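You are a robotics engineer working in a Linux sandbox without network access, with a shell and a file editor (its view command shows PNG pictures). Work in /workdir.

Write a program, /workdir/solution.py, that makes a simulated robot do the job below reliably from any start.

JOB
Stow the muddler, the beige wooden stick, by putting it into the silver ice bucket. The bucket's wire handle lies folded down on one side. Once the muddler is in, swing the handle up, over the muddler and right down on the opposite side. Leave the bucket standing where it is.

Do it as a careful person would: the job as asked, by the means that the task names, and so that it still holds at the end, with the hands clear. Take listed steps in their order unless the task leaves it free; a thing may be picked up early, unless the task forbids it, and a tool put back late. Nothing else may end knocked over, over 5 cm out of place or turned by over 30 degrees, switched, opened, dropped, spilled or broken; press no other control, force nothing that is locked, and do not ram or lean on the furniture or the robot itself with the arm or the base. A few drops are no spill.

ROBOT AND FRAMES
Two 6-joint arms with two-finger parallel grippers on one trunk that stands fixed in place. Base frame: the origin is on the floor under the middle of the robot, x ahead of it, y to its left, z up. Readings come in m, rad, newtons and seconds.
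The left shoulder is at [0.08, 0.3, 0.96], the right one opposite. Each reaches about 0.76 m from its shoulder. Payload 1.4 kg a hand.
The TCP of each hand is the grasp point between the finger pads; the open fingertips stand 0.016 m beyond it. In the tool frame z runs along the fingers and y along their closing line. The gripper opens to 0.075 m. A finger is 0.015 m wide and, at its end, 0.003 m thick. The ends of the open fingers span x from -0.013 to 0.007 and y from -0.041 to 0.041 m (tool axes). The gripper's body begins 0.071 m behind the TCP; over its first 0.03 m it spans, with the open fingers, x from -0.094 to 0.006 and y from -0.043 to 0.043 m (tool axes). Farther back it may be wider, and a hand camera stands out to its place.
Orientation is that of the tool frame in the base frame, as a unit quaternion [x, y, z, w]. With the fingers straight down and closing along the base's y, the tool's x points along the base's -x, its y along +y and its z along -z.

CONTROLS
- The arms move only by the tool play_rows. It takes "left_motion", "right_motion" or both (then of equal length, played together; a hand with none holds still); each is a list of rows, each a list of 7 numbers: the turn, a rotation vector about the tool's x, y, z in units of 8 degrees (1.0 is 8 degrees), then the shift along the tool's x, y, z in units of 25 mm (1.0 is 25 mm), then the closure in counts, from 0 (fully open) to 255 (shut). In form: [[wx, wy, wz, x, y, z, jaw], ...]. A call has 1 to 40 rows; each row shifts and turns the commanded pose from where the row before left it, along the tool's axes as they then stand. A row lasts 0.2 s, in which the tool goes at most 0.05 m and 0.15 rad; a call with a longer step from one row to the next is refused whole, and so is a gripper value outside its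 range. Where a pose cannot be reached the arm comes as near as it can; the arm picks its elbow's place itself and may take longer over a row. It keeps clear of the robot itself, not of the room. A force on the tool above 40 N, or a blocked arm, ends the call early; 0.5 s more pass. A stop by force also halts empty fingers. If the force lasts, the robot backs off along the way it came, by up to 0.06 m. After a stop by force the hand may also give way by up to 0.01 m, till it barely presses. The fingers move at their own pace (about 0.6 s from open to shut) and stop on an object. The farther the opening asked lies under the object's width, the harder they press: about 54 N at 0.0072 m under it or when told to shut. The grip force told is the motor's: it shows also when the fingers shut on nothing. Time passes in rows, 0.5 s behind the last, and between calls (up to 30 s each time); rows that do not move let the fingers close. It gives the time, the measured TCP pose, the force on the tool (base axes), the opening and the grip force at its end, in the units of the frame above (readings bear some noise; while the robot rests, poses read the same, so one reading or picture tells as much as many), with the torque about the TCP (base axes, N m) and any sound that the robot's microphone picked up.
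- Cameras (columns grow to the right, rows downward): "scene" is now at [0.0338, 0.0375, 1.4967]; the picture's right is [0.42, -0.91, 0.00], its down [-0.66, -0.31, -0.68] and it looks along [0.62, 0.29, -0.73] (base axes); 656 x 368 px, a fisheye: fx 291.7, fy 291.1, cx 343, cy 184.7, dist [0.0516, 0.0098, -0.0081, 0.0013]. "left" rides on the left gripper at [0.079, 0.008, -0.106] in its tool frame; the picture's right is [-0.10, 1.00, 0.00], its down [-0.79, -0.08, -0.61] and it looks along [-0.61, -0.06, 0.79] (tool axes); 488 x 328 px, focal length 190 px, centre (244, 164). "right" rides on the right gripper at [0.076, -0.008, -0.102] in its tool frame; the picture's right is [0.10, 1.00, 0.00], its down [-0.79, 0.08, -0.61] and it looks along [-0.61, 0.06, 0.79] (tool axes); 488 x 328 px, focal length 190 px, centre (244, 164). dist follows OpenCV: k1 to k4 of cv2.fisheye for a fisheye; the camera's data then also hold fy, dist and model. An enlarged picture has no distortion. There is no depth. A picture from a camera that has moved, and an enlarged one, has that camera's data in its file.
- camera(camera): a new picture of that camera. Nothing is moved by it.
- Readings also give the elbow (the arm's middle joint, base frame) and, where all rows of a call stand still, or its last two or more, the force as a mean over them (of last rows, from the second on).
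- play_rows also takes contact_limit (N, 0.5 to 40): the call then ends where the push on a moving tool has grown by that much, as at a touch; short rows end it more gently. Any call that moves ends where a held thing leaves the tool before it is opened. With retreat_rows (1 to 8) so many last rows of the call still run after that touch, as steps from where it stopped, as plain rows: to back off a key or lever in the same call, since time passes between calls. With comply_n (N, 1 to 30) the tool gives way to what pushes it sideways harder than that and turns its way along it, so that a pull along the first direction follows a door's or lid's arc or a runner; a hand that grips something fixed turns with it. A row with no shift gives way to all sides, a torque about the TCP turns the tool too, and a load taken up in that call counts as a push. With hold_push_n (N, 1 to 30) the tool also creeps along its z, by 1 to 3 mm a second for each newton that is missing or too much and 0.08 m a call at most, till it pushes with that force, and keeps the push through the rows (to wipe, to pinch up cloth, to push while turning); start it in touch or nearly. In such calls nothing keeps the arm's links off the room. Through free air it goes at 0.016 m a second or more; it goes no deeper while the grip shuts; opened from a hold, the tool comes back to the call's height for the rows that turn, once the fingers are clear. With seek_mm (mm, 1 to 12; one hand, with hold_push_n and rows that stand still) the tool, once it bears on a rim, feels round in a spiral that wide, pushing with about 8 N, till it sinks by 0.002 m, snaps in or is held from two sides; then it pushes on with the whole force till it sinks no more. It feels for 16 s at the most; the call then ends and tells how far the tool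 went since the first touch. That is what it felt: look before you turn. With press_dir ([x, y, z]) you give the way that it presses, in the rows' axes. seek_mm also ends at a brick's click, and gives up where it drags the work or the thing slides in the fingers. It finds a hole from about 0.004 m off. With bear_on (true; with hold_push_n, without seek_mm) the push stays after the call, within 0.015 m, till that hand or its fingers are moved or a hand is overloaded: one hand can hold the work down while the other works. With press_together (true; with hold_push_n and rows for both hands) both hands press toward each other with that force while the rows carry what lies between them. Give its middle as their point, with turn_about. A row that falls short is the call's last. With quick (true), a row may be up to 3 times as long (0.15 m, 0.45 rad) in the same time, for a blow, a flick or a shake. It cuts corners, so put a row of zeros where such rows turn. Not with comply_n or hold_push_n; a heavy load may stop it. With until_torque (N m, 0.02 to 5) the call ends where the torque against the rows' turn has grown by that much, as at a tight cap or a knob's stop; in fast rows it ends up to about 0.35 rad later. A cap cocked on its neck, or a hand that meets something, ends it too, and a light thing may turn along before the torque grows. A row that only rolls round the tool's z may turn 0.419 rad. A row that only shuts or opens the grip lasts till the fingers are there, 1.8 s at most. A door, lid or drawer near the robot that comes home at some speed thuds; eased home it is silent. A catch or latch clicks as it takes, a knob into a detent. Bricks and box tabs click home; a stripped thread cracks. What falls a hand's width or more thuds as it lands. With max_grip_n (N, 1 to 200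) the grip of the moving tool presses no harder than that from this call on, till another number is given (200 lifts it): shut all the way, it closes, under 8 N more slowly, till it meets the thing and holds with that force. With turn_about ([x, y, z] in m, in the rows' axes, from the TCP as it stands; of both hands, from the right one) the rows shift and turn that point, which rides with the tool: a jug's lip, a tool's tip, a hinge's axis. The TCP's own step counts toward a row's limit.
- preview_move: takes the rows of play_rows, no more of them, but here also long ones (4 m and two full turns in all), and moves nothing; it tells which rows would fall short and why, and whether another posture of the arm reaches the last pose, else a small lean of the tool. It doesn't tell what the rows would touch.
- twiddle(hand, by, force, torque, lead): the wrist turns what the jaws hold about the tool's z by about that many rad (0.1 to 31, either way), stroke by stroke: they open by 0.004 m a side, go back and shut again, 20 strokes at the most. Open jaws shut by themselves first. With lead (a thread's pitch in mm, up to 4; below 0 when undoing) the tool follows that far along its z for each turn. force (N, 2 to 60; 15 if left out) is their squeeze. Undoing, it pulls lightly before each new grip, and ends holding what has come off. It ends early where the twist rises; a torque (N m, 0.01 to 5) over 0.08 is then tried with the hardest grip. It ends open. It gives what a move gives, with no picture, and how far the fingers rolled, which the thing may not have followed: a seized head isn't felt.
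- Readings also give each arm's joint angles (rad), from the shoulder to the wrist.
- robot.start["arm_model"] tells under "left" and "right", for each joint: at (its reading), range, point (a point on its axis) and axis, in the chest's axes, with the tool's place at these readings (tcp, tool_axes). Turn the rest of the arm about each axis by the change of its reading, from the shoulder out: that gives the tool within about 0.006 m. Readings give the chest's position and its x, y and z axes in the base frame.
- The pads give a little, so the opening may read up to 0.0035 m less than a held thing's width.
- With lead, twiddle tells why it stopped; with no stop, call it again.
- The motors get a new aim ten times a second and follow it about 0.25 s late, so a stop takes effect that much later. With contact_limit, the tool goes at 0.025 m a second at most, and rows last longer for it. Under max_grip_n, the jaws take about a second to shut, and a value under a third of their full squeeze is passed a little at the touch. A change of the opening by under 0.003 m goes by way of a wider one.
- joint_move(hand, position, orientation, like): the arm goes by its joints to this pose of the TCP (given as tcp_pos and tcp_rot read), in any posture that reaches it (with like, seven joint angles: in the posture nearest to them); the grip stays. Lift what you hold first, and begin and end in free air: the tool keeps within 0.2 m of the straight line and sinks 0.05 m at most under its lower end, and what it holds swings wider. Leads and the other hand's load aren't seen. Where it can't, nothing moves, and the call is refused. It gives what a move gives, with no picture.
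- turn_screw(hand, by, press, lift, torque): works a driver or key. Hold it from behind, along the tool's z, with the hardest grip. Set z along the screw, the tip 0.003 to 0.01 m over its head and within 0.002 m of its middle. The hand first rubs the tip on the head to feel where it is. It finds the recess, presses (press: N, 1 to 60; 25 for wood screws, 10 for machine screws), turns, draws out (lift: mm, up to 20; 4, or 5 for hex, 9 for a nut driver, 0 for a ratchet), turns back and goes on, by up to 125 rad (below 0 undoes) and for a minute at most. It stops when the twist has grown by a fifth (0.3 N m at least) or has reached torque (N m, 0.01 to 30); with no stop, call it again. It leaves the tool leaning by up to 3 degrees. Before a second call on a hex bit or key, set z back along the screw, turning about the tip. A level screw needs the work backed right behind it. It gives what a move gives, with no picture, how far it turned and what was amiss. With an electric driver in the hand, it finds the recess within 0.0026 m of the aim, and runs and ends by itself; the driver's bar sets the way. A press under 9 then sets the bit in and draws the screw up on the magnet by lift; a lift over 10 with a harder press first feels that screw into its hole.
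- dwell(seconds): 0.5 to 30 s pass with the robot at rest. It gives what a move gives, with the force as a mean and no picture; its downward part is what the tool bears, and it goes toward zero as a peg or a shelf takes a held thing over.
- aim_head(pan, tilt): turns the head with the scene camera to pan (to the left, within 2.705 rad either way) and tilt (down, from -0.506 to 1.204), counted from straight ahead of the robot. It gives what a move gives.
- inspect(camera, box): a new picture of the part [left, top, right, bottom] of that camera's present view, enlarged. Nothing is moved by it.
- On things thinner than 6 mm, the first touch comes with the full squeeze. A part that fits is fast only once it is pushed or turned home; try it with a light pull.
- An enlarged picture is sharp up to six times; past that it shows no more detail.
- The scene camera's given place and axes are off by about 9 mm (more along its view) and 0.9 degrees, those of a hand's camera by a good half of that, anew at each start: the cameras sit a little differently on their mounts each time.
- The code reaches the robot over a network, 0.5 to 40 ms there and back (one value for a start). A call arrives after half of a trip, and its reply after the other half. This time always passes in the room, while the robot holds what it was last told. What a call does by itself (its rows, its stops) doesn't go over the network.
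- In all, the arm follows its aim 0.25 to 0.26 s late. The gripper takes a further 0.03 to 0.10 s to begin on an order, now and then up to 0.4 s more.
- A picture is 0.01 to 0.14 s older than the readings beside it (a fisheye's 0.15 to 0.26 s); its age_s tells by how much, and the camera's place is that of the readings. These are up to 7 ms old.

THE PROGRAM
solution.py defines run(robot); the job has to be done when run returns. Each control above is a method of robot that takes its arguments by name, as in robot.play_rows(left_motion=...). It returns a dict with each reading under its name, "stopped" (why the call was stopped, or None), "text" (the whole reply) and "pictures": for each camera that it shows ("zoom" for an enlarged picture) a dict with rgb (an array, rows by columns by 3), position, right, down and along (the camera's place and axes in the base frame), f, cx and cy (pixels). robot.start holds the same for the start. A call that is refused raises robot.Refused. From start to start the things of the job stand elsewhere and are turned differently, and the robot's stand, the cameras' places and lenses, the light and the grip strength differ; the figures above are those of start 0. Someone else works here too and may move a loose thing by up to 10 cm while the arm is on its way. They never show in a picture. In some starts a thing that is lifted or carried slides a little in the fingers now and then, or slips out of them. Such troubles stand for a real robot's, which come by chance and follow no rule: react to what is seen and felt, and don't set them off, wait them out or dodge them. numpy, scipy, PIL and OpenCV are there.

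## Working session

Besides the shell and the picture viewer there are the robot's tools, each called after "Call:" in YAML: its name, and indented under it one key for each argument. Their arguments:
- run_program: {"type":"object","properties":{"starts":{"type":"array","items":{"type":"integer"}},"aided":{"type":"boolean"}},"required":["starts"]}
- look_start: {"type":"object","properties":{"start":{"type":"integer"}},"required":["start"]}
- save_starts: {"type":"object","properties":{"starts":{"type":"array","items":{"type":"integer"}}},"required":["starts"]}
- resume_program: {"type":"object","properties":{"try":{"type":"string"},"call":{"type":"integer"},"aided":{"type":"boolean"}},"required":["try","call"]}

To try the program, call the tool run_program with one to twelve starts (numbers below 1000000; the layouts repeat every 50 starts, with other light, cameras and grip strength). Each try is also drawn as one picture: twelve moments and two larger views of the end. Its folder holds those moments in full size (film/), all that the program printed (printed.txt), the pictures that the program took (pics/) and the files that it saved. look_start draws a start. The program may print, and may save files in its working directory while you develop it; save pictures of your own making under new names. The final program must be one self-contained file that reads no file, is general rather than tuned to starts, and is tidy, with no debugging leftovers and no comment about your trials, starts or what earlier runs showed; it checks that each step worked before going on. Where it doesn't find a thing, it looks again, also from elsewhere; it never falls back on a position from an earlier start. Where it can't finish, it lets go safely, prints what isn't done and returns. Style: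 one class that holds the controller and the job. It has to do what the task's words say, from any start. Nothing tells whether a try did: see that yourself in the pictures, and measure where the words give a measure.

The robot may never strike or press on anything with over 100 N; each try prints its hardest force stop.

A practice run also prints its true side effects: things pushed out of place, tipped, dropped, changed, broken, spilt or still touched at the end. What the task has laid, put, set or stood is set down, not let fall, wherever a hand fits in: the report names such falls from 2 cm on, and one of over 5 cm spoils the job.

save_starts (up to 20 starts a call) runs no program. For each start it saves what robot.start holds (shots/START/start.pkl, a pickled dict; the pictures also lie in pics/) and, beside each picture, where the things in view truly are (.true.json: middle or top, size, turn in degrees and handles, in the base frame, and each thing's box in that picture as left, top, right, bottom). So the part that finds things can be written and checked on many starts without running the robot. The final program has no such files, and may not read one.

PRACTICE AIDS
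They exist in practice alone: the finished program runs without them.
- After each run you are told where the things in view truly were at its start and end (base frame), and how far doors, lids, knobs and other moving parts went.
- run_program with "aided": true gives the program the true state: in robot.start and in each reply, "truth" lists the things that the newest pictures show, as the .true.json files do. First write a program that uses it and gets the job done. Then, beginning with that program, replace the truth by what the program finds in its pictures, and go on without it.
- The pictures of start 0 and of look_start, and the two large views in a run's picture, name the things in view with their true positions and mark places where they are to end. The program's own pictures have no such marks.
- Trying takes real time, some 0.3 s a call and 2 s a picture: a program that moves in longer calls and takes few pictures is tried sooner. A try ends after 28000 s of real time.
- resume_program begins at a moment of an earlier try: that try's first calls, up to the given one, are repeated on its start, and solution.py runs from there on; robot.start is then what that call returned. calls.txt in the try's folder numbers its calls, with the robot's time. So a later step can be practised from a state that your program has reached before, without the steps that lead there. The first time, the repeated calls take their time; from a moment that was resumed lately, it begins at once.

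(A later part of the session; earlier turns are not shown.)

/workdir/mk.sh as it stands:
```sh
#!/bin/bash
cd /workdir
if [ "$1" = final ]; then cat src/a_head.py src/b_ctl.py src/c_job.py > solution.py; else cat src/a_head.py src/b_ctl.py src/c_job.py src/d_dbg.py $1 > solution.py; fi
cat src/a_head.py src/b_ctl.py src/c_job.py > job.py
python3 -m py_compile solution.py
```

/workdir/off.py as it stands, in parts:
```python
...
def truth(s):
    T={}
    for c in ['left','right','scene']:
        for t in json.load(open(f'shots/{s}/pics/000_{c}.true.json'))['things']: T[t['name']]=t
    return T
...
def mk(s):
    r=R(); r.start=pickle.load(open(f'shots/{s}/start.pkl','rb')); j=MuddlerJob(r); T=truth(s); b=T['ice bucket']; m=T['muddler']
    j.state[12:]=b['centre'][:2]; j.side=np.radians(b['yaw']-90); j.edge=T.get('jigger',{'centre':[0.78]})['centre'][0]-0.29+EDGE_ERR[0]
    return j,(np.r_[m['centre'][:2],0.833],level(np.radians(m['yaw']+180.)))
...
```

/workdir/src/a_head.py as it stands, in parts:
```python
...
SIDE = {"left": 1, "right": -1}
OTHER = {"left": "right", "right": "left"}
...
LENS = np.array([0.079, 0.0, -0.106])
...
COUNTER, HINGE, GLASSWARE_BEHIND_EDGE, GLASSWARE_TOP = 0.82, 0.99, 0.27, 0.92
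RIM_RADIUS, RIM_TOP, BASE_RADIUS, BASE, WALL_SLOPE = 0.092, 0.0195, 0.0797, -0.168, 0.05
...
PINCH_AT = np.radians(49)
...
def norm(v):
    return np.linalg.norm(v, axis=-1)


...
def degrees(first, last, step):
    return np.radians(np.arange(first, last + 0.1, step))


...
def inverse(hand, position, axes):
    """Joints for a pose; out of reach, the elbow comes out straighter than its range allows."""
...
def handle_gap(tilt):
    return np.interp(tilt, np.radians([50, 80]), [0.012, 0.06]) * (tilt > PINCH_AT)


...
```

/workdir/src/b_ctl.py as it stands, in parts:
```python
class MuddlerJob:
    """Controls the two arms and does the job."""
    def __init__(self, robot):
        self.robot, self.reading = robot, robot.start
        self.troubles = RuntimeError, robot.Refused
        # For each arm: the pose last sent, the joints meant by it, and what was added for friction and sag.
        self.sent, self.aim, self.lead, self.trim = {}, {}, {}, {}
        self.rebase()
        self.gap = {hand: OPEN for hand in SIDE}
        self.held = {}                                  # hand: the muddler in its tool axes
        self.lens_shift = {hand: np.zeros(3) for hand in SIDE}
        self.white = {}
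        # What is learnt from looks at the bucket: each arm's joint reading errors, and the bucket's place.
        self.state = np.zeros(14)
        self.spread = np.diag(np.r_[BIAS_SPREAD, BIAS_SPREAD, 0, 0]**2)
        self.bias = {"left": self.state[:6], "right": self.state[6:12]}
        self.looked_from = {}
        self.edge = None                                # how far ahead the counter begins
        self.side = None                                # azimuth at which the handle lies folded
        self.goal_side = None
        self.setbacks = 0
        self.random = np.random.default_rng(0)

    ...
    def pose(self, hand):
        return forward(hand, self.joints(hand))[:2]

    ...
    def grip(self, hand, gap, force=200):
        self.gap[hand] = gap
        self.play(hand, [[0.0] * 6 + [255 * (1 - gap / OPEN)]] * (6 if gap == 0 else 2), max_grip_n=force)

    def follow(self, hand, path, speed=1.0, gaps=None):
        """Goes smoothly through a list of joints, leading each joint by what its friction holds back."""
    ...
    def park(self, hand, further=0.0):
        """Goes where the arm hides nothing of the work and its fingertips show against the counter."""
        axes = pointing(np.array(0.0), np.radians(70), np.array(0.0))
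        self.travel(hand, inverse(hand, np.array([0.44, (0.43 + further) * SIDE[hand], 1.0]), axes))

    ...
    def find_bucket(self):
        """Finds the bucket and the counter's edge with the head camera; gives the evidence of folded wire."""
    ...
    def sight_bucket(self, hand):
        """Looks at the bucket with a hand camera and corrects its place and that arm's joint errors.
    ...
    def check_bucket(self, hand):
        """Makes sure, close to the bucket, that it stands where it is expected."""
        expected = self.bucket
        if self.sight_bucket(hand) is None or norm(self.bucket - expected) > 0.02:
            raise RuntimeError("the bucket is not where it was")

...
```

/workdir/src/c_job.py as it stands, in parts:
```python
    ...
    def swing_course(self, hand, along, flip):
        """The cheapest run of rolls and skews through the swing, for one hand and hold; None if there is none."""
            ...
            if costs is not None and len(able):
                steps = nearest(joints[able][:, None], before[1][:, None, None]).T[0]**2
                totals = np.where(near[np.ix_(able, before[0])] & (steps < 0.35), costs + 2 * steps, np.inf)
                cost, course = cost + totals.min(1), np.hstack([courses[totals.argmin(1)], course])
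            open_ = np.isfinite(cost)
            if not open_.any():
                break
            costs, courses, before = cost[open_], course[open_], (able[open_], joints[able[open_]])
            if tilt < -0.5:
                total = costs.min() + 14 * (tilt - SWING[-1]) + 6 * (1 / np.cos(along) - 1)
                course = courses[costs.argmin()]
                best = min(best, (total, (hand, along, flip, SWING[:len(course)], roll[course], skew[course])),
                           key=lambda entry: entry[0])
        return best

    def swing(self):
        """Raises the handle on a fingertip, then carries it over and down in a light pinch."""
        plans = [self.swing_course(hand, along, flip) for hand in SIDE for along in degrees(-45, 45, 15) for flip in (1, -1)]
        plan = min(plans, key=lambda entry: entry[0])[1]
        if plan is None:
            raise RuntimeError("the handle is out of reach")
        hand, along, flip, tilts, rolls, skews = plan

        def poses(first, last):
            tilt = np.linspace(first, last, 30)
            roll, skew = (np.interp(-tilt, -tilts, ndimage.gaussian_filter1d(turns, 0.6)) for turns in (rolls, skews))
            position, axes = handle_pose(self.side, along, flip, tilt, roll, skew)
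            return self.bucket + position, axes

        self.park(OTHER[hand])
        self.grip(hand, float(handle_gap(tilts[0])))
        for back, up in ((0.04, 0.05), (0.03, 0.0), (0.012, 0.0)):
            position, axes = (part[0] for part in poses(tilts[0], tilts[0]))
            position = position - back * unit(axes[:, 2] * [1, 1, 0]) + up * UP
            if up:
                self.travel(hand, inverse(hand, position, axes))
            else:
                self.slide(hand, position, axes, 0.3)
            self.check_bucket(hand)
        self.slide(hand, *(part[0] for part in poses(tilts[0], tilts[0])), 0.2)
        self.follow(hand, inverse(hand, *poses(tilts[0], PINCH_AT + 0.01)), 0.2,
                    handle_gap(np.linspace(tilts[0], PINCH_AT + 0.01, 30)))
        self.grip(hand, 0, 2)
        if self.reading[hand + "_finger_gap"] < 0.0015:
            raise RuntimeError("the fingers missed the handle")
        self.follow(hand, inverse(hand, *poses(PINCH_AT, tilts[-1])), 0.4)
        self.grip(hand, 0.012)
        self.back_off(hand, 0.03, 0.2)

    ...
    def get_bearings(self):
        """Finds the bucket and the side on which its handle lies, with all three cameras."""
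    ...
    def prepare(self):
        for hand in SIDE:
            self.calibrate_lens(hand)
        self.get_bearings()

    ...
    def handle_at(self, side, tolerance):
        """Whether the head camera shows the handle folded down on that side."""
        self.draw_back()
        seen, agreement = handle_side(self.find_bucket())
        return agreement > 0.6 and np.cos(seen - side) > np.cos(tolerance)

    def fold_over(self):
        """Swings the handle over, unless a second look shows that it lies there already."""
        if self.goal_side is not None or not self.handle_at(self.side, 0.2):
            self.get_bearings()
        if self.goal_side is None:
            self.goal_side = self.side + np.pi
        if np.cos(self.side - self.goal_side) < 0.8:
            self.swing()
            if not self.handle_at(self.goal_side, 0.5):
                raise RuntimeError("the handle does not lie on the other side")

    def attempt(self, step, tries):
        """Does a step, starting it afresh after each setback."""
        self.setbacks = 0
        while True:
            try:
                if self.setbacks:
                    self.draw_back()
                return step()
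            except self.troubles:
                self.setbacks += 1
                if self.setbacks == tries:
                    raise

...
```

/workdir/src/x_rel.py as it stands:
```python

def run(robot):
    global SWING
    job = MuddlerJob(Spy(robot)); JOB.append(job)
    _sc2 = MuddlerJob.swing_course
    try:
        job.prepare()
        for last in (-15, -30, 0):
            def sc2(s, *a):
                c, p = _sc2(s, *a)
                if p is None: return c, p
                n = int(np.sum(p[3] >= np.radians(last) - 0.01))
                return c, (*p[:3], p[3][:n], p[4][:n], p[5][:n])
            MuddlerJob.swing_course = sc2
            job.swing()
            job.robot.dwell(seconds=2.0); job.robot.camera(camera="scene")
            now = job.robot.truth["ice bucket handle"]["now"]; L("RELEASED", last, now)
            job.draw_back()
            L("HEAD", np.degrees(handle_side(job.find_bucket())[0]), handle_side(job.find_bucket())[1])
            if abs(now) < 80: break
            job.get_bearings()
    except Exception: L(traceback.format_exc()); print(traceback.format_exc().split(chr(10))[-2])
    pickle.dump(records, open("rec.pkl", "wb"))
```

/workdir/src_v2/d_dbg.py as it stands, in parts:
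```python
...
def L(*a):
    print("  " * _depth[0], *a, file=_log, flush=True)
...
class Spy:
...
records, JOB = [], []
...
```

```bash
cd /workdir; nproc; ls shots | tr '\n' ' '; python3 - <<'E'
p='src/c_job.py'; s=open(p).read()
s=s.replace('''        self.grip(hand, 0, 2)
        if self.reading[hand + "_finger_gap"] < 0.0015:
            raise RuntimeError("the fingers missed the handle")
        self.follow(hand, inverse(hand, *poses(PINCH_AT, tilts[-1])), 0.4)
''','''        self.grip(hand, 0, 2)
        check_pinch()
        self.follow(hand, inverse(hand, *poses(PINCH_AT, tilts[-1])), 0.4)
        check_pinch()
''')
s=s.replace('''        self.park(OTHER[hand])
        self.grip(hand, float(handle_gap(tilts[0])))
''','''        def check_pinch():
            """After a setback the handle may stand up, and empty fingers go on to push it down."""
            if self.reading[hand + "_finger_gap"] < 0.0015 and not self.setbacks:
                raise RuntimeError("the handle is not between the fingers")

        self.park(OTHER[hand])
        self.grip(hand, float(handle_gap(tilts[0])))
''')
s=s.replace('''        self.follow(hand, inverse(hand, *poses(tilts[0], PINCH_AT + 0.01)), 0.2,''','''        self.lifted = True
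        self.follow(hand, inverse(hand, *poses(tilts[0], PINCH_AT + 0.01)), 0.2,''')
a=s.index('    def fold_over'); b=s.index('    def attempt')
s=s[:a]+'''    def fold_over(self):
        """Swings the handle over, after a new survey if the bucket may have been turned or moved."""
        self.lifted = self.lifted and not self.handle_at(self.side, 0.5)
        if not self.lifted and (self.setbacks or not self.handle_at(self.side, 0.2)):
            self.get_bearings()
        self.swing()
        if not self.handle_at(self.side + np.pi, 0.5):
            raise RuntimeError("the handle does not lie on the other side")

'''+s[b:]
open(p,'w').write(s)
p='src/b_ctl.py'; s=open(p).read()
s=s.replace('''        self.side = None                                # azimuth at which the handle lies folded
        self.goal_side = None
''','''        self.side = None                                # azimuth at which the handle lies folded at first
        self.lifted = False                             # whether the handle has been taken from that side
''')
open(p,'w').write(s)
E
sed -i 's/for last in (-15, -30, 0):/for last in (-42, -30):/; s/^            job.swing()/            job.setbacks = 0; job.swing()/' src/x_rel.py; ./mk.sh src/x_rel.py
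(export OMP_NUM_THREADS=1 OPENBLAS_NUM_THREADS=1; seq 0 39 | xargs -P 4 -n 10 python3 -W ignore off.py > o.txt 2>&1); sort -n o.txt | sed 's/pick.*swing/swing/' | cut -c1-70
```

```text
2
0 1 10 11 12 13 14 15 16 17 18 19 2 20 21 22 23 24 25 26 27 28 29 3 30 31 32 33 34 35 36 37 38 39 4 5 6 7 8 9 0 [0.579 0.13 ] swing 2.4 ('left', -15, 1, -68) [ 1.5  9.  13.6  5.7]
1 [0.605 0.106] swing 1.8 ('left', 0, 1, -68) [ 0.2  9.  11.3  5. ]
2 [0.495 0.022] swing 2.6 ('left', 15, -1, -68) [ 0.2 11.2  8.1  2.4]
3 [0.585 0.082] swing 2.5 ('right', 0, 1, -68) [ 0.2  8.9 15.9  4.7]
4 [0.57  0.088] swing 1.8 ('left', 0, 1, -68) [ 0.3  9.9 13.   5.8]
5 [0.572 0.001] swing 1.9 ('right', 0, -1, -68) [ 0.2  6.  19.2  7.1]
6 [0.578 0.186] swing 2.4 ('left', -15, 1, -68) [ 0.3  7.2 12.9  5.4]
7 [ 0.579 -0.057] swing 2.2 ('left', 0, -1, -68) [ 0.2  6.1 24.4  3.6]
8 [0.606 0.161] swing 1.8 ('left', 0, 1, -68) [ 0.5  6.6 13.1  5.2]
9 [0.584 0.076] swing 2.6 ('right', 0, 1, -68) [ 0.3  5.9 14.3  4.4]
10 [0.581 0.099] swing 2.7 ('left', -15, 1, -68) [ 0.5  8.6 15.1  6.4]
11 [0.588 0.141] swing 2.0 ('left', 0, 1, -68) [ 0.2  9.4 10.   4.8]
12 [0.613 0.081] swing 2.0 ('left', 0, 1, -68) [ 0.1  6.7 12.1  5.4]
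13 [0.615 0.057] swing 2.1 ('left', 0, 1, -68) [ 0.2  8.  14.6  5.3]
14 [0.615 0.03 ] swing 2.3 ('left', 15, -1, -68) [ 0.2  7.  14.4  3.2]
15 [0.607 0.146] swing 3.8 ('left', 15, -1, -68) [ 0.2  7.7 21.   2.2]
16 [0.591 0.211] swing 1.8 ('left', 0, 1, -68) [ 0.2  9.3 15.1  6.4]
17 [0.617 0.126] swing 1.9 ('left', 0, 1, -68) [ 0.3  8.7 20.6  4.5]
18 [0.606 0.082] swing 1.9 ('left', 0, 1, -68) [ 0.3  5.6 13.3  5.6]
19 [0.579 0.211] swing 1.9 ('left', 0, -1, -68) [ 0.2  7.3 12.9  4.3]
20 [0.602 0.144] swing 1.8 ('left', 0, 1, -68) [ 0.5  8.9 14.4  7.3]
21 [0.563 0.196] swing 3.6 ('left', -30, 1, -68) [ 0.5 12.5  6.9  3.5]
22 [ 0.606 -0.015] swing 2.0 ('right', 0, -1, -68) [ 0.2  5.9 13.6  5.
23 [0.616 0.048] swing 2.1 ('left', 0, 1, -68) [ 1.   6.4 15.3  5.7]
24 [0.568 0.146] swing 2.4 ('left', 15, -1, -68) [ 0.3  8.8 12.1  3. ]
25 [0.639 0.148] swing 4.8 ('left', -30, 1, -68) [ 0.2  6.3 21.6  3.5]
26 [0.635 0.019] swing 2.4 ('left', 0, -1, -68) [ 0.1  6.9 16.4  4.6]
27 [0.622 0.015] swing 2.8 ('right', 0, 1, -68) [ 1.2  6.4 23.5  4.2]
28 [0.607 0.062] swing 1.9 ('left', 0, 1, -68) [ 0.1  7.  13.4  5.5]
29 [0.593 0.101] swing 3.8 ('right', -15, 1, -68) [ 0.2  6.5 13.   2.5
30 [0.622 0.208] swing 2.1 ('left', 15, -1, -68) [ 0.4  8.9 14.7  4.2]
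31 [0.652 0.087] swing 12.1 ('right', -45, 1, -68) [ 0.2  6.9 14.   0.
32 [0.599 0.17 ] swing 1.9 ('left', 0, -1, -68) [ 0.2  7.4 15.8  5.1]
33 [0.574 0.167] swing 1.9 ('left', 0, -1, -68) [ 0.3  8.8 15.1  5.1]
34 [0.64  0.205] swing 1.9 ('left', 0, 1, -68) [ 0.1  7.2 14.4  4.9]
35 [0.626 0.175] swing 1.9 ('left', 0, 1, -68) [ 0.1  6.8 20.2  6.3]
36 [0.598 0.142] swing 1.9 ('left', 0, 1, -68) [ 0.2  9.6 11.2  7.1]
37 [0.574 0.076] swing 1.9 ('left', 0, 1, -68) [ 1.2 15.5 12.1  4.9]
38 [0.596 0.124] swing 1.9 ('left', 0, 1, -68) [ 0.6  8.4 10.8  5.1]
39 [0.555 0.083] swing 1.8 ('left', 0, 1, -68) [ 0.2  9.1 10.9  4.6]
```

Call:
run_program:
  starts: [12]
  aided: true

```text
start 12: the program ran to its end; ended at 245 s after 80 calls; force stops 0; side effects: none; picture: runs/026_start12/film.png
truly, at the start (base frame, m): muddler middle [0.602, -0.274, 0.834], turned 1.0 degrees; ice bucket middle [0.613, 0.081, 0.915], turned -100.0 degrees; ice bucket handle middle [0.55, 0.093, 0.987], turned to 93.0 degrees (shut 93.0, open -93.0); jigger middle [0.78, -0.285, 0.864], turned -90.0 degrees; garnish dish middle [0.795, 0.28, 0.835], turned -88.0 degrees; bar spoon middle [0.755, -0.096, 0.824], turned -88.0 degrees; top tool unit drawer middle [0.73, -0.172, 0.692], slid to 0.0 (shut 0.0, open 0.475); tumbler middle [0.795, -0.4, 0.866], turned -90.0 degrees; shot glass middle [0.785, 0.48, 0.85], turned -90.0 degrees
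truly, at the end (base frame, m): muddler middle [0.602, -0.274, 0.834], turned 1.0 degrees; ice bucket middle [0.62, 0.08, 0.915], turned -100.0 degrees; ice bucket handle middle [0.683, 0.07, 0.987], turned to -93.0 degrees (shut 93.0, open -93.0); tumbler middle [0.795, -0.4, 0.866], turned -90.0 degrees; shot glass middle [0.785, 0.48, 0.85], turned -90.0 degrees; jigger middle [0.78, -0.285, 0.864], turned -90.0 degrees; cocktail cherry middle [0.779, 0.316, 0.833], turned -40.0 degrees; shot glass middle [0.785, 0.56, 0.85], turned -90.0 degrees; tumbler middle [0.807, -0.52, 0.866], turned -90.0 degrees; cocktail cherry middle [0.779, 0.248, 0.833], turned 60.0 degrees; garnish dish middle [0.795, 0.28, 0.835], turned -88.0 degrees; tumbler middle [0.795, -0.64, 0.866], turned -90.0 degrees; cocktail cherry middle [0.811, 0.282, 0.833], turned 10.0 degrees
truly, parts that move: ice bucket handle turns from 93 (shut) to -93 (open) degrees: 93 at the start, -93 to 93 on the way, -93 at the end; top tool unit drawer slides from 0 (shut) to 475 (open) mm: 0 at the start, 0 to 0 on the way, 0 at the end
RuntimeError: the handle is out of reach
```

```bash
cd /workdir; grep "RELEASED\|HEAD\|grip\|TRUE\|course\|!!\|find_bucket" runs/026_start12/log.txt | cut -c1-200
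```

```text
     - find_bucket #9 arr(180,) ('B [0.6049 0.0767] true ([0.613, 0.081, 0.915], 170.0, 0, 93.0) side False bias ', [0.92]) 1.1s
   course 8.5 left -45.0 1 -60.0 [  20   20   10   10    0  -10  -10  -30  -50  -70  -80  -90 -110 -120 -130] [-12 -12 -12 -12 -12 -12 -12 -12 -12   0  12  24  24  24  24]
   course 3.7 left -30.0 1 -68.0 [  30   30   20   10    0  -10  -10  -30  -50  -70  -80  -90 -100 -110 -120 -130] [ 0  0  0  0  0  0  0  0  0  0 12 24 24 24 24 24]
   course 2.3 left -15.0 1 -68.0 [  40   40   30   20   10    0  -10  -30  -50  -70  -90 -100 -110 -120 -130 -140] [ 0  0  0  0  0  0  0  0  0  0  0 12 12 12 12 12]
   course 2.0 left 0.0 1 -68.0 [  40   40   30   20   10    0  -10  -30  -50  -70  -90 -100 -110 -120 -130 -140] [ 0  0  0  0  0  0  0  0  0  0  0 12 12 12 12 12]
     TRUE [0.613, 0.081, 0.915] -100.0 0 93.0
   - grip #30 None ('left', (0.06,), 0.0598, 0.0, 'F', [-0.3, -0.5, -0.3]) 0.0s
     TRUE [0.613, 0.081, 0.915] -100.0 0 93.0
     TRUE [0.613, 0.081, 0.915] -100.0 0 93.0
     TRUE [0.613, 0.081, 0.915] -100.0 0 93.0
     TRUE [0.613, 0.081, 0.915] -100.0 0 93.0
     TRUE [0.62, 0.08, 0.915] -100.0 0 54.9
   - grip #44 None ('left', (0, 2), 0.0043, 6.0, 'F', [3.5, -2.9, 0.4]) 0.0s
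     TRUE [0.62, 0.08, 0.915] -100.0 0 -41.1
   - grip #47 None ('left', (0.012,), 0.0115, 0.0, 'F', [0.1, -0.1, -0.6]) 0.0s
     TRUE [0.62, 0.08, 0.915] -100.0 0 -93.0
 RELEASED -42 -93.0
 - find_bucket #56 arr(180,) ('B [0.6118 0.0807] true ([0.62, 0.08, 0.915], 170.0, 0, -93.0) side 169 bias ', [0.9]) 0.8s
 - find_bucket #59 arr(180,) ('B [0.6118 0.0807] true ([0.62, 0.08, 0.915], 170.0, 0, -93.0) side 169 bias ', [0.89]) 0.8s
 HEAD -26.000000000000004 0.8744546829911385
   - find_bucket #62 arr(180,) ('B [0.6118 0.0807] true ([0.62, 0.08, 0.915], 170.0, 0, -93.0) side 169 bias ', [0.9]) 0.8s
```

```bash
cd /workdir; sed -i 's/if tilt < -0.5:/if tilt < -0.7:/' src/c_job.py; ./mk.sh; cat > t.py <<'E'
from off import *
rows=[]
for s in range(40):
    T=truth(s); b=T['ice bucket']; m=T['muddler']; j=T.get('jigger',{'centre':[np.nan,np.nan]})['centre']
    rows.append([s,*b['centre'][:2],(b['yaw']-90)%360,*m['centre'][:2],m['yaw'],j[0],j[1],b['centre'][0]-j[0],b['centre'][1]-j[1],m['centre'][0]-j[0],m['centre'][1]-j[1]])
R_=np.array(rows); print(np.nanmin(R_,0)); print(np.nanmax(R_,0))
print(R_[np.argsort(R_[:,3])][:,[0,1,2,3]].round(2).tolist())
E
python3 -W ignore t.py
```

```text
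[   0.       0.495   -0.057   78.       0.535   -0.367 -176.       0.68    -0.335   -0.228    0.27    -0.249   -0.033]
[ 39.      0.652   0.211 332.      0.732  -0.011 171.      0.83   -0.185  -0.167   0.493  -0.091   0.238]
[[2.0, 0.5, 0.02, 78.0], [15.0, 0.61, 0.15, 85.0], [24.0, 0.57, 0.15, 103.0], [14.0, 0.62, 0.03, 105.0], [7.0, 0.58, -0.06, 114.0], [26.0, 0.64, 0.02, 123.0], [30.0, 0.62, 0.21, 126.0], [33.0, 0.57, 0.17, 149.0], [19.0, 0.58, 0.21, 152.0], [32.0, 0.6, 0.17, 154.0], [13.0, 0.62, 0.06, 160.0], [23.0, 0.62, 0.05, 161.0], [12.0, 0.61, 0.08, 170.0], [37.0, 0.57, 0.08, 174.0], [11.0, 0.59, 0.14, 174.0], [18.0, 0.61, 0.08, 176.0], [39.0, 0.56, 0.08, 180.0], [4.0, 0.57, 0.09, 180.0], [38.0, 0.6, 0.12, 181.0], [36.0, 0.6, 0.14, 182.0], [28.0, 0.61, 0.06, 182.0], [1.0, 0.6, 0.11, 183.0], [5.0, 0.57, 0.0, 183.0], [22.0, 0.61, -0.02, 184.0], [20.0, 0.6, 0.14, 185.0], [8.0, 0.61, 0.16, 190.0], [17.0, 0.62, 0.13, 191.0], [34.0, 0.64, 0.2, 192.0], [35.0, 0.63, 0.18, 198.0], [16.0, 0.59, 0.21, 198.0], [27.0, 0.62, 0.02, 210.0], [0.0, 0.58, 0.13, 220.0], [9.0, 0.58, 0.08, 225.0], [10.0, 0.58, 0.1, 226.0], [6.0, 0.58, 0.19, 229.0], [3.0, 0.58, 0.08, 239.0], [25.0, 0.64, 0.15, 256.0], [21.0, 0.56, 0.2, 256.0], [29.0, 0.59, 0.1, 281.0], [31.0, 0.65, 0.09, 332.0]]
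```

```bash
cd /workdir; cat > t.py <<'E'
from off import *
j,_=mk(13)
for x in map(float,sys.argv[1:]):
  for y in (0.0,0.1,0.2):
    out=[]
    for side in (-75,-50,-25,0,25,50,75):
        j.state[12:]=x,y; j.side=np.radians(side); j.edge=x+0.2-0.29
        plans=[j.swing_course(hand,al,fl) for hand in SIDE for al in degrees(-60,60,15) for fl in (1,-1)]
        c,pl=min(plans,key=lambda e:e[0])
        out.append('%d:%s'%(side,'--' if pl is None else '%.0f%s%d/%d'%(c,pl[0][0],round(np.degrees(pl[1])),round(np.degrees(pl[3][-1])))))
    print(x,y,*out,flush=True)
E
export OMP_NUM_THREADS=1 OPENBLAS_NUM_THREADS=1; (python3 -W ignore t.py 0.56 0.63 > o1.txt &  python3 -W ignore t.py 0.6 0.655 > o2.txt; wait); sort o1.txt o2.txt
```

```text
0.56 0.0 -75:3r-15/-68 -50:5r-30/-68 -25:9r-45/-68 0:18l60/-60 25:9l45/-68 50:5l30/-68 75:3l15/-68
0.56 0.1 -75:3r-15/-68 -50:5r-30/-68 -25:9r-45/-68 0:18r-60/-60 25:10l45/-68 50:6l45/-68 75:4l15/-68
0.56 0.2 -75:5r-45/-68 -50:6r-30/-68 -25:9r-45/-68 0:18r-60/-68 25:12l45/-68 50:6l30/-68 75:4l30/-68
0.6 0.0 -75:4r-15/-68 -50:6r-45/-68 -25:10r-45/-68 0:19l60/-60 25:10l45/-68 50:6l45/-68 75:4l15/-68
0.6 0.1 -75:4r-30/-68 -50:6r-30/-68 -25:10r-45/-68 0:20r-60/-60 25:12l45/-68 50:6l30/-68 75:4l30/-68
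0.6 0.2 -75:6r-45/-68 -50:7r-45/-68 -25:12r-45/-68 0:-- 25:13l45/-68 50:7l45/-68 75:4l30/-68
0.63 0.0 -75:4r-30/-68 -50:7r-30/-68 -25:12r-45/-68 0:-- 25:12l45/-68 50:7l30/-68 75:4l30/-68
0.63 0.1 -75:5r-30/-68 -50:7r-45/-68 -25:12r-45/-68 0:-- 25:12l45/-68 50:7l30/-68 75:5l30/-68
0.63 0.2 -75:6r-45/-68 -50:8r-45/-68 -25:16r-60/-68 0:-- 25:17l60/-60 50:8l45/-68 75:5l30/-68
0.655 0.0 -75:5r-30/-68 -50:7r-45/-68 -25:13r-45/-68 0:-- 25:13l45/-68 50:7l45/-68 75:5l30/-68
0.655 0.1 -75:5r-30/-68 -50:8r-45/-68 -25:15r-60/-68 0:-- 25:14l45/-68 50:7l45/-68 75:5l30/-68
0.655 0.2 -75:7l-45/-68 -50:9r-45/-68 -25:17r-60/-68 0:-- 25:18l60/-60 50:9l45/-68 75:5l30/-68
```

```bash
cd /workdir; sed -i 's/for along in degrees(-45, 45, 15)/for along in degrees(-75, 75, 15)/' src/c_job.py; cat > src/x_rel.py <<'E'

def run(robot):
    job = MuddlerJob(Spy(robot)); JOB.append(job)
    try:
        job.prepare()
        for turn in range(2):
            job.attempt(job.fold_over, 3)
            job.robot.camera(camera="scene"); L("RELEASED", job.robot.truth["ice bucket handle"]["now"])
            job.lifted = False
            if not turn: job.side = None; job.get_bearings()
    except Exception: L(traceback.format_exc()); print(traceback.format_exc().split(chr(10))[-2])
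    pickle.dump(records, open("rec.pkl", "wb"))
E
./mk.sh src/x_rel.py
```

```text
(no output)
```

Call:
run_program:
  starts: [39,17,13]
  aided: true

```text
start 39: the program ran to its end; ended at 507 s after 160 calls; force stops 0; side effects: none; picture: runs/027_start39/film.png
truly, at the start (base frame, m): muddler middle [0.668, -0.23, 0.834], turned -117.0 degrees; ice bucket middle [0.555, 0.083, 0.915], turned -90.0 degrees; ice bucket handle middle [0.491, 0.084, 0.987], turned to 93.0 degrees (shut 93.0, open -93.0); jigger middle [0.78, -0.285, 0.864], turned -90.0 degrees; garnish dish middle [0.795, 0.28, 0.835], turned -88.0 degrees; top tool unit drawer middle [0.73, -0.172, 0.692], slid to 0.0 (shut 0.0, open 0.475); tumbler middle [0.795, -0.4, 0.866], turned -90.0 degrees
truly, at the end (base frame, m): muddler middle [0.668, -0.23, 0.834], turned -117.0 degrees; ice bucket middle [0.557, 0.083, 0.915], turned -90.0 degrees; ice bucket handle middle [0.62, 0.084, 0.987], turned to -93.0 degrees (shut 93.0, open -93.0); ice cube middle [0.594, 0.104, 0.836], turned 37.0 degrees; bar spoon middle [0.806, -0.04, 0.824], turned -88.0 degrees; top tool unit drawer middle [0.73, -0.172, 0.692], slid to 0.0 (shut 0.0, open 0.475); cocktail cherry middle [0.811, 0.214, 0.833], turned 110.0 degrees; cocktail cherry middle [0.779, 0.248, 0.833], turned 60.0 degrees; shot glass middle [0.785, 0.48, 0.85], turned -90.0 degrees; cocktail cherry middle [0.779, 0.316, 0.833], turned -40.0 degrees; garnish dish middle [0.795, 0.28, 0.835], turned -88.0 degrees; shot glass middle [0.785, 0.56, 0.85], turned -90.0 degrees; cocktail cherry middle [0.811, 0.282, 0.833], turned 10.0 degrees; cocktail cherry middle [0.811, 0.35, 0.833], turned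 -90.0 degrees; tumbler middle [0.795, -0.4, 0.866], turned -90.0 degrees
truly, parts that move: ice bucket handle turns from 93 (shut) to -93 (open) degrees: 93 at the start, -93 to 93 on the way, -93 at the end; top tool unit drawer slides from 0 (shut) to 475 (open) mm: 0 at the start, 0 to 0 on the way, 0 at the end
RuntimeError: the bucket is not where it was

start 17: the program ran to its end; ended at 415 s after 150 calls; force stops 0; side effects: none; picture: runs/027_start17/film.png
truly, at the start (base frame, m): muddler middle [0.625, -0.199, 0.834], turned 128.0 degrees; ice bucket middle [0.617, 0.126, 0.915], turned -79.0 degrees; ice bucket handle middle [0.554, 0.115, 0.987], turned to 93.0 degrees (shut 93.0, open -93.0); top tool unit drawer middle [0.78, -0.222, 0.692], slid to 0.0 (shut 0.0, open 0.475); jigger middle [0.83, -0.335, 0.864], turned -90.0 degrees
truly, at the end (base frame, m): muddler middle [0.625, -0.199, 0.834], turned 128.0 degrees; ice bucket middle [0.62, 0.126, 0.915], turned -78.0 degrees; ice bucket handle middle [0.683, 0.14, 0.987], turned to -93.0 degrees (shut 93.0, open -93.0); cocktail cherry middle [0.829, 0.266, 0.833], turned -40.0 degrees; cocktail cherry middle [0.829, 0.198, 0.833], turned 60.0 degrees; garnish dish middle [0.845, 0.23, 0.835], turned -88.0 degrees; cocktail cherry middle [0.861, 0.232, 0.833], turned 10.0 degrees; cocktail cherry middle [0.861, 0.3, 0.833], turned -90.0 degrees; cocktail cherry middle [0.861, 0.164, 0.833], turned 110.0 degrees; shot glass middle [0.835, 0.43, 0.85], turned -90.0 degrees; shot glass middle [0.835, 0.51, 0.85], turned -90.0 degrees; bar spoon middle [0.805, -0.035, 0.824], turned -88.0 degrees; jigger middle [0.83, -0.335, 0.864], turned -90.0 degrees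; tumbler middle [0.845, -0.45, 0.866], turned -90.0 degrees
truly, parts that move: ice bucket handle turns from 93 (shut) to -93 (open) degrees: 93 at the start, -93 to 93 on the way, -93 at the end; top tool unit drawer slides from 0 (shut) to 475 (open) mm: 0 at the start, 0 to 0 on the way, 0 at the end
RuntimeError: the bucket is not where it was

start 13: the program ran to its end; ended at 482 s after 157 calls; force stops 0; side effects: none; picture: runs/027_start13/film.png
truly, at the start (base frame, m): muddler middle [0.693, -0.204, 0.834], turned 116.0 degrees; ice bucket middle [0.615, 0.057, 0.915], turned -110.0 degrees; ice bucket handle middle [0.555, 0.079, 0.987], turned to 93.0 degrees (shut 93.0, open -93.0); jigger middle [0.83, -0.285, 0.864], turned -90.0 degrees; top tool unit drawer middle [0.78, -0.172, 0.692], slid to 0.0 (shut 0.0, open 0.475)
truly, at the end (base frame, m): muddler middle [0.693, -0.204, 0.834], turned 116.0 degrees; ice bucket middle [0.621, 0.055, 0.915], turned -111.0 degrees; ice bucket handle middle [0.681, 0.034, 0.987], turned to -93.0 degrees (shut 93.0, open -93.0); bar spoon middle [0.805, -0.093, 0.824], turned -88.0 degrees; jigger middle [0.83, -0.285, 0.864], turned -90.0 degrees; top tool unit drawer middle [0.78, -0.172, 0.692], slid to 0.0 (shut 0.0, open 0.475); cocktail cherry middle [0.861, 0.214, 0.833], turned 110.0 degrees; shot glass middle [0.835, 0.48, 0.85], turned -90.0 degrees; cocktail cherry middle [0.829, 0.248, 0.833], turned 60.0 degrees; tumbler middle [0.845, -0.4, 0.866], turned -90.0 degrees; shot glass middle [0.835, 0.56, 0.85], turned -90.0 degrees; garnish dish middle [0.845, 0.28, 0.835], turned -88.0 degrees; cocktail cherry middle [0.861, 0.282, 0.833], turned 10.0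 degrees
truly, parts that move: ice bucket handle turns from 93 (shut) to -93 (open) degrees: 93 at the start, -93 to 93 on the way, -93 at the end; top tool unit drawer slides from 0 (shut) to 475 (open) mm: 0 at the start, 0 to 0 on the way, 0 at the end
RuntimeError: the bucket is not where it was
```

```bash
cd /workdir; python3 -c "
from off import *
print(truth(39).get('bar spoon'))"; for s in 39 17; do awk '/RELEASED/{f=1} f' runs/027_start$s/log.txt | grep "course\|sight_bucket\|EXC\|find_bucket\|follow left\|follow right\|handle_at" | cut -c1-210 | sed -n 14,34p; echo; done
```

```text
None
     - sight_bucket #80 arr(180,) ('B [0.5625 0.0761] true ([0.557, 0.083, 0.915], -180.0, 0, -93.0) side 4 bias [-0.5  0.1  0.1  0.5 -1.2 -3.5]', [0.84]) 0.2s
   . follow right #82 [ 0.44 -0.43  1.  ] err [-4.9  2.2 -1.3] F [3.5, -1.4, 0.0] gap 0.0749
     . follow left #83 [0.44 0.43 1.  ] err [-0.1 -0.3  5.2] F [-1.5, -0.7, -1.9] gap 0.0122
     . follow right #84 [ 0.44 -0.43  1.  ] err [-4.4  2.  -0.9] F [-2.8, 1.2, -1.4] gap 0.0749
   - find_bucket #87 arr(180,) ('B [0.5625 0.0761] true ([0.557, 0.083, 0.915], -180.0, 0, -93.0) side 0 bias ', [0.83]) 0.9s
   - handle_at #87 True  0.9s
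     course 18.7 left 60.0 -1 -60.0 [20 20 30 40 50 50 50 50 50 50 40 30 20 20 20] [-48 -48 -48 -48 -48 -48 -48 -36 -24 -12   0   0   0   0   0]
     course 18.0 right -60.0 1 -60.0 [20 20 20 30 40 50 50 50 50 40 30 20 10 10 10] [48 48 48 48 48 48 48 36 24 12 12 12 12 12 12]
     . follow left #89 [0.44 0.43 1.  ] err [ 0.1 -0.2  5.4] F [-1.9, -0.8, -1.5] gap 0.0122
     . follow right #92 [ 0.594 -0.053  1.05 ] err [ 1.  -0.7  1.2] F [-6.8, -1.6, -0.5] gap 0.0601
     - sight_bucket #93 arr(180,) ('B [0.5626 0.0762] true ([0.557, 0.083, 0.915], -180.0, 0, -93.0) side 0 bias [-0.7  0.1  0.1  0.5 -1.2 -3.4]', [0.9]) 0.2s
     . follow right #95 [ 0.598 -0.043  1.   ] err [0.8 0.8 0.7] F [0.5, 0.1, 1.4] gap 0.0601
     - sight_bucket #96 None ('B [0.5626 0.0762] true ([0.557, 0.083, 0.915], -180.0, 0, -93.0) side 0 bias [-0.7  0.1  0.1  0.5 -1.2 -3.4]', [0.14, 0.27, 0.22]) 2.1s
   EXC fold_over RuntimeError('the bucket is not where it was') 799
   . follow left #97 [0.44 0.43 1.  ] err [0.3 0.  5.8] F [-0.6, -1.1, -1.6] gap 0.0122
   . follow right #98 [ 0.44 -0.43  1.  ] err [-1.5  1.5 -4.1] F [3.1, -1.0, 0.2] gap 0.0601
     - find_bucket #101 arr(180,) ('B [0.5626 0.0762] true ([0.557, 0.083, 0.915], -180.0, 0, -93.0) side 0 bias ', [0.83]) 0.9s
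       . follow left #102 [0.472 0.185 1.11 ] err [-1.1 -1.1 -0.7] F [0.1, 0.3, -2.3] gap 0.0122
       - sight_bucket #103 arr(180,) ('B [0.5628 0.076 ] true ([0.557, 0.083, 0.915], -180.0, 0, -93.0) side 4 bias [-0.7  0.3 -0.5 -1.4  0.4  2.1]', [0.9]) 0.2s
       . follow left #104 [0.504 0.066 1.06 ] err [ 0.2  1.2 -0.9] F [-1.8, 1.9, -1.0] gap 0.0122
       - sight_bucket #105 arr(180,) ('B [0.5628 0.076 ] true ([0.557, 0.083, 0.915], -180.0, 0, -93.0) side 4 bias [-0.8  0.2 -0.5 -1.3  0.5  2.4]', [0.98]) 0.2s

     - sight_bucket #77 arr(180,) ('B [0.6273 0.1288] true ([0.62, 0.126, 0.915], -168.0, 0, -93.0) side 16 bias [ 1.2 -0.3  0.3 -1.2 -3.1  1.8]', [1.0]) 0.1s
   . follow right #78 [ 0.44 -0.43  1.  ] err [-4.1  0.7  0.7] F [5.1, -1.1, 1.8] gap 0.0747
     . follow left #79 [0.44 0.43 1.  ] err [ 0.6 -1.3  0.2] F [4.3, 1.8, 1.5] gap 0.012
     . follow right #80 [ 0.44 -0.43  1.  ] err [-3.8  0.9  0.8] F [1.3, 0.5, 0.2] gap 0.0747
   - find_bucket #83 arr(180,) ('B [0.6273 0.1288] true ([0.62, 0.126, 0.915], -168.0, 0, -93.0) side 16 bias ', [0.74]) 0.8s
   - handle_at #83 True  0.9s
     course 18.1 left 60.0 -1 -60.0 [20 20 30 30 40 50 50 50 50 40 30 20 10 10 10] [-48 -48 -48 -48 -48 -48 -48 -36 -24 -12 -12 -12 -12 -12 -12]
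     . follow right #85 [ 0.44 -0.43  1.  ] err [-3.8  0.8  0.9] F [2.0, 0.3, 0.2] gap 0.0747
     . follow left #88 [0.622 0.261 1.05 ] err [0.9 2.4 2.7] F [-5.7, -1.8, -0.5] gap 0.06
     - sight_bucket #89 arr(180,) ('B [0.6274 0.1287] true ([0.62, 0.126, 0.915], -168.0, 0, -93.0) side 16 bias [ 0.5 -0.1 -0.5 -0.8  0.7 -3.4]', [0.8]) 0.1s
     . follow left #91 [0.628 0.253 1.   ] err [-2.4  0.2  1.1] F [-3.6, -0.8, 1.1] gap 0.06
     - sight_bucket #92 None ('B [0.6274 0.1287] true ([0.62, 0.126, 0.915], -168.0, 0, -93.0) side 16 bias [ 0.5 -0.1 -0.5 -0.8  0.7 -3.4]', [0.51, 0.06, 0.12]) 1.8s
   EXC fold_over RuntimeError('the bucket is not where it was') 799
   . follow left #93 [0.44 0.43 1.  ] err [-1.  -1.1 -2. ] F [1.7, 0.1, -2.3] gap 0.06
   . follow right #94 [ 0.44 -0.43  1.  ] err [-4.   0.   1.5] F [1.9, -0.3, 0.7] gap 0.0747
     - find_bucket #97 arr(180,) ('B [0.6274 0.1287] true ([0.62, 0.126, 0.915], -168.0, 0, -93.0) side 16 bias ', [0.75]) 1.0s
       . follow left #98 [0.52 0.22 1.11] err [ 1.6 -0.4  3.2] F [-4.9, 0.9, -5.3] gap 0.06
       - sight_bucket #99 arr(180,) ('B [0.6274 0.1287] true ([0.62, 0.126, 0.915], -168.0, 0, -93.0) side 16 bias [ 0.5 -0.1 -0.4 -0.6  0.6 -3.4]', [0.94]) 0.2s
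       . follow left #100 [0.495 0.241 1.053] err [-1.5 -1.4 -2.2] F [4.8, -0.2, -0.3] gap 0.06
       - sight_bucket #101 arr(180,) ('B [0.6275 0.1286] true ([0.62, 0.126, 0.915], -168.0, 0, -93.0) side 16 bias [ 0.6 -0.1 -0.4 -0.7  0.6 -3.6]', [0.91]) 0.2s
       . follow left #102 [0.535 0.089 1.083] err [-0.2  0.6 -1.9] F [-3.8, 4.5, -3.3] gap 0.06
```

```bash
cd /workdir; python3 -W ignore rec.py 027_start39:93,96 027_start17:89,92
```

```text
(no output)
```

View /workdir/o.png

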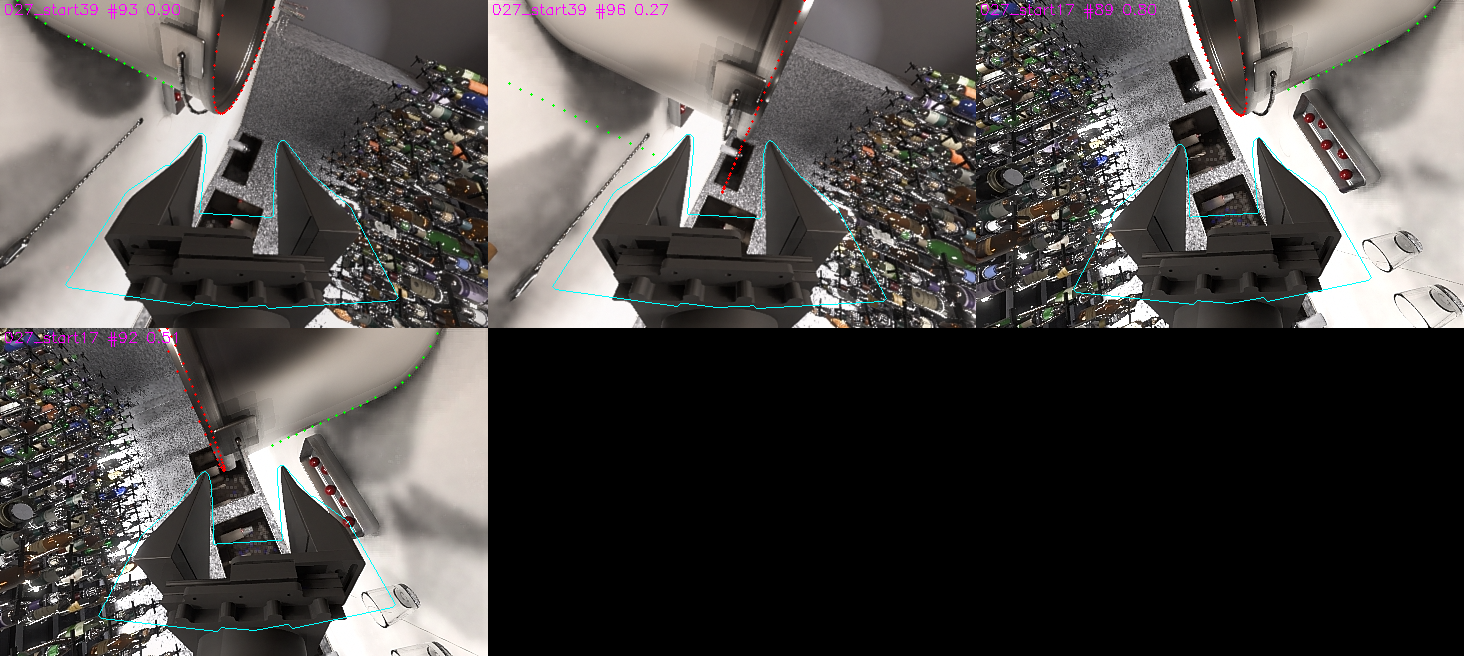

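```bash
cd /workdir; python3 - <<'E'
p='src/b_ctl.py'; s=open(p).read()
s=s.replace('''        """Makes sure, close to the bucket, that it stands where it is expected."""
        expected = self.bucket
        if self.sight_bucket(hand) is None or norm(self.bucket - expected) > 0.02:
''','''        """Makes sure that the bucket stands where it is expected, by the head if the hand sees too little."""
        expected, (position, axes) = self.bucket, self.pose(hand)
        if (position + axes @ LENS)[2] < HINGE + RIM_TOP + 0.015 or self.sight_bucket(hand) is None:
            self.find_bucket()
        if norm(self.bucket - expected) > 0.02:
''')
open(p,'w').write(s)
E
./mk.sh src/x_rel.py
```

```text
(no output)
```

Call:
run_program:
  starts: [39,17,13]
  aided: true

```text
start 39: the program ran to its end; ended at 650 s after 227 calls; force stops 0; side effects: none; picture: runs/028_start39/film.png
truly, at the start (base frame, m): muddler middle [0.668, -0.23, 0.834], turned -117.0 degrees; ice bucket middle [0.555, 0.083, 0.915], turned -90.0 degrees; ice bucket handle middle [0.491, 0.084, 0.987], turned to 93.0 degrees (shut 93.0, open -93.0); jigger middle [0.78, -0.285, 0.864], turned -90.0 degrees; garnish dish middle [0.795, 0.28, 0.835], turned -88.0 degrees; top tool unit drawer middle [0.73, -0.172, 0.692], slid to 0.0 (shut 0.0, open 0.475); tumbler middle [0.795, -0.4, 0.866], turned -90.0 degrees
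truly, at the end (base frame, m): muddler middle [0.668, -0.23, 0.834], turned -117.0 degrees; ice bucket middle [0.537, 0.08, 0.915], turned -89.0 degrees; ice bucket handle middle [0.601, 0.082, 0.987], turned to -93.0 degrees (shut 93.0, open -93.0); ice cube middle [0.577, 0.103, 0.836], turned 38.0 degrees; cocktail cherry middle [0.779, 0.248, 0.833], turned 60.0 degrees; cocktail cherry middle [0.811, 0.214, 0.833], turned 110.0 degrees; garnish dish middle [0.795, 0.28, 0.835], turned -88.0 degrees; cocktail cherry middle [0.779, 0.316, 0.833], turned -40.0 degrees; cocktail cherry middle [0.811, 0.282, 0.833], turned 10.0 degrees; cocktail cherry middle [0.811, 0.35, 0.833], turned -90.0 degrees; bar spoon middle [0.806, -0.04, 0.824], turned -88.0 degrees; tumbler middle [0.795, -0.4, 0.866], turned -90.0 degrees; jigger middle [0.78, -0.285, 0.864], turned -90.0 degrees; tumbler middle [0.807, -0.52, 0.866], turned -90.0 degrees; tumbler middle [0.795, -0.64, 0.866], turned -90.0 degrees
truly, parts that move: ice bucket handle turns from 93 (shut) to -93 (open) degrees: 93 at the start, -93 to 93 on the way, -93 at the end; top tool unit drawer slides from 0 (shut) to 475 (open) mm: 0 at the start, 0 to 0 on the way, 0 at the end
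RuntimeError: a move of the left arm failed: stopped in row 6 (left hand): the held thing left the tool; the commanded pose is now the measured one

start 17: the program ran to its end; ended at 580 s after 221 calls; force stops 0; side effects: none; picture: runs/028_start17/film.png
truly, at the start (base frame, m): muddler middle [0.625, -0.199, 0.834], turned 128.0 degrees; ice bucket middle [0.617, 0.126, 0.915], turned -79.0 degrees; ice bucket handle middle [0.554, 0.115, 0.987], turned to 93.0 degrees (shut 93.0, open -93.0); top tool unit drawer middle [0.78, -0.222, 0.692], slid to 0.0 (shut 0.0, open 0.475); jigger middle [0.83, -0.335, 0.864], turned -90.0 degrees
truly, at the end (base frame, m): muddler middle [0.625, -0.199, 0.834], turned 128.0 degrees; ice bucket middle [0.593, 0.112, 0.915], turned -93.0 degrees; ice bucket handle middle [0.657, 0.11, 0.987], turned to -93.0 degrees (shut 93.0, open -93.0); cocktail cherry middle [0.829, 0.198, 0.833], turned 60.0 degrees; garnish dish middle [0.845, 0.23, 0.835], turned -88.0 degrees; cocktail cherry middle [0.861, 0.232, 0.833], turned 10.0 degrees; cocktail cherry middle [0.861, 0.164, 0.833], turned 110.0 degrees; cocktail cherry middle [0.861, 0.3, 0.833], turned -90.0 degrees; shot glass middle [0.835, 0.43, 0.85], turned -90.0 degrees; bar spoon middle [0.805, -0.035, 0.824], turned -88.0 degrees; shot glass middle [0.835, 0.51, 0.85], turned -90.0 degrees; jigger middle [0.83, -0.335, 0.864], turned -90.0 degrees; tumbler middle [0.845, -0.45, 0.866], turned -90.0 degrees
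truly, parts that move: ice bucket handle turns from 93 (shut) to -93 (open) degrees: 93 at the start, -93 to 93 on the way, -93 at the end; top tool unit drawer slides from 0 (shut) to 475 (open) mm: 0 at the start, 0 to 0 on the way, 0 at the end
RuntimeError: a move of the left arm failed: stopped in row 9 (left hand): the held thing left the tool; the commanded pose is now the measured one

start 13: the program ran to its end; ended at 632 s after 232 calls; force stops 0; side effects: none; picture: runs/028_start13/film.png
truly, at the start (base frame, m): muddler middle [0.693, -0.204, 0.834], turned 116.0 degrees; ice bucket middle [0.615, 0.057, 0.915], turned -110.0 degrees; ice bucket handle middle [0.555, 0.079, 0.987], turned to 93.0 degrees (shut 93.0, open -93.0); jigger middle [0.83, -0.285, 0.864], turned -90.0 degrees; top tool unit drawer middle [0.78, -0.172, 0.692], slid to 0.0 (shut 0.0, open 0.475)
truly, at the end (base frame, m): muddler middle [0.693, -0.204, 0.834], turned 116.0 degrees; ice bucket middle [0.616, 0.059, 0.915], turned -111.0 degrees; ice bucket handle middle [0.676, 0.037, 0.987], turned to -93.0 degrees (shut 93.0, open -93.0); shot glass middle [0.835, 0.48, 0.85], turned -90.0 degrees; tumbler middle [0.845, -0.4, 0.866], turned -90.0 degrees; shot glass middle [0.835, 0.56, 0.85], turned -90.0 degrees; jigger middle [0.83, -0.285, 0.864], turned -90.0 degrees; tumbler middle [0.857, -0.52, 0.866], turned -90.0 degrees; cocktail cherry middle [0.829, 0.248, 0.833], turned 60.0 degrees; garnish dish middle [0.845, 0.28, 0.835], turned -88.0 degrees
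truly, parts that move: ice bucket handle turns from 93 (shut) to -93 (open) degrees: 93 at the start, -93 to 93 on the way, -93 at the end; top tool unit drawer slides from 0 (shut) to 475 (open) mm: 0 at the start, 0 to 0 on the way, 0 at the end
RuntimeError: the handle does not lie on the other side
```

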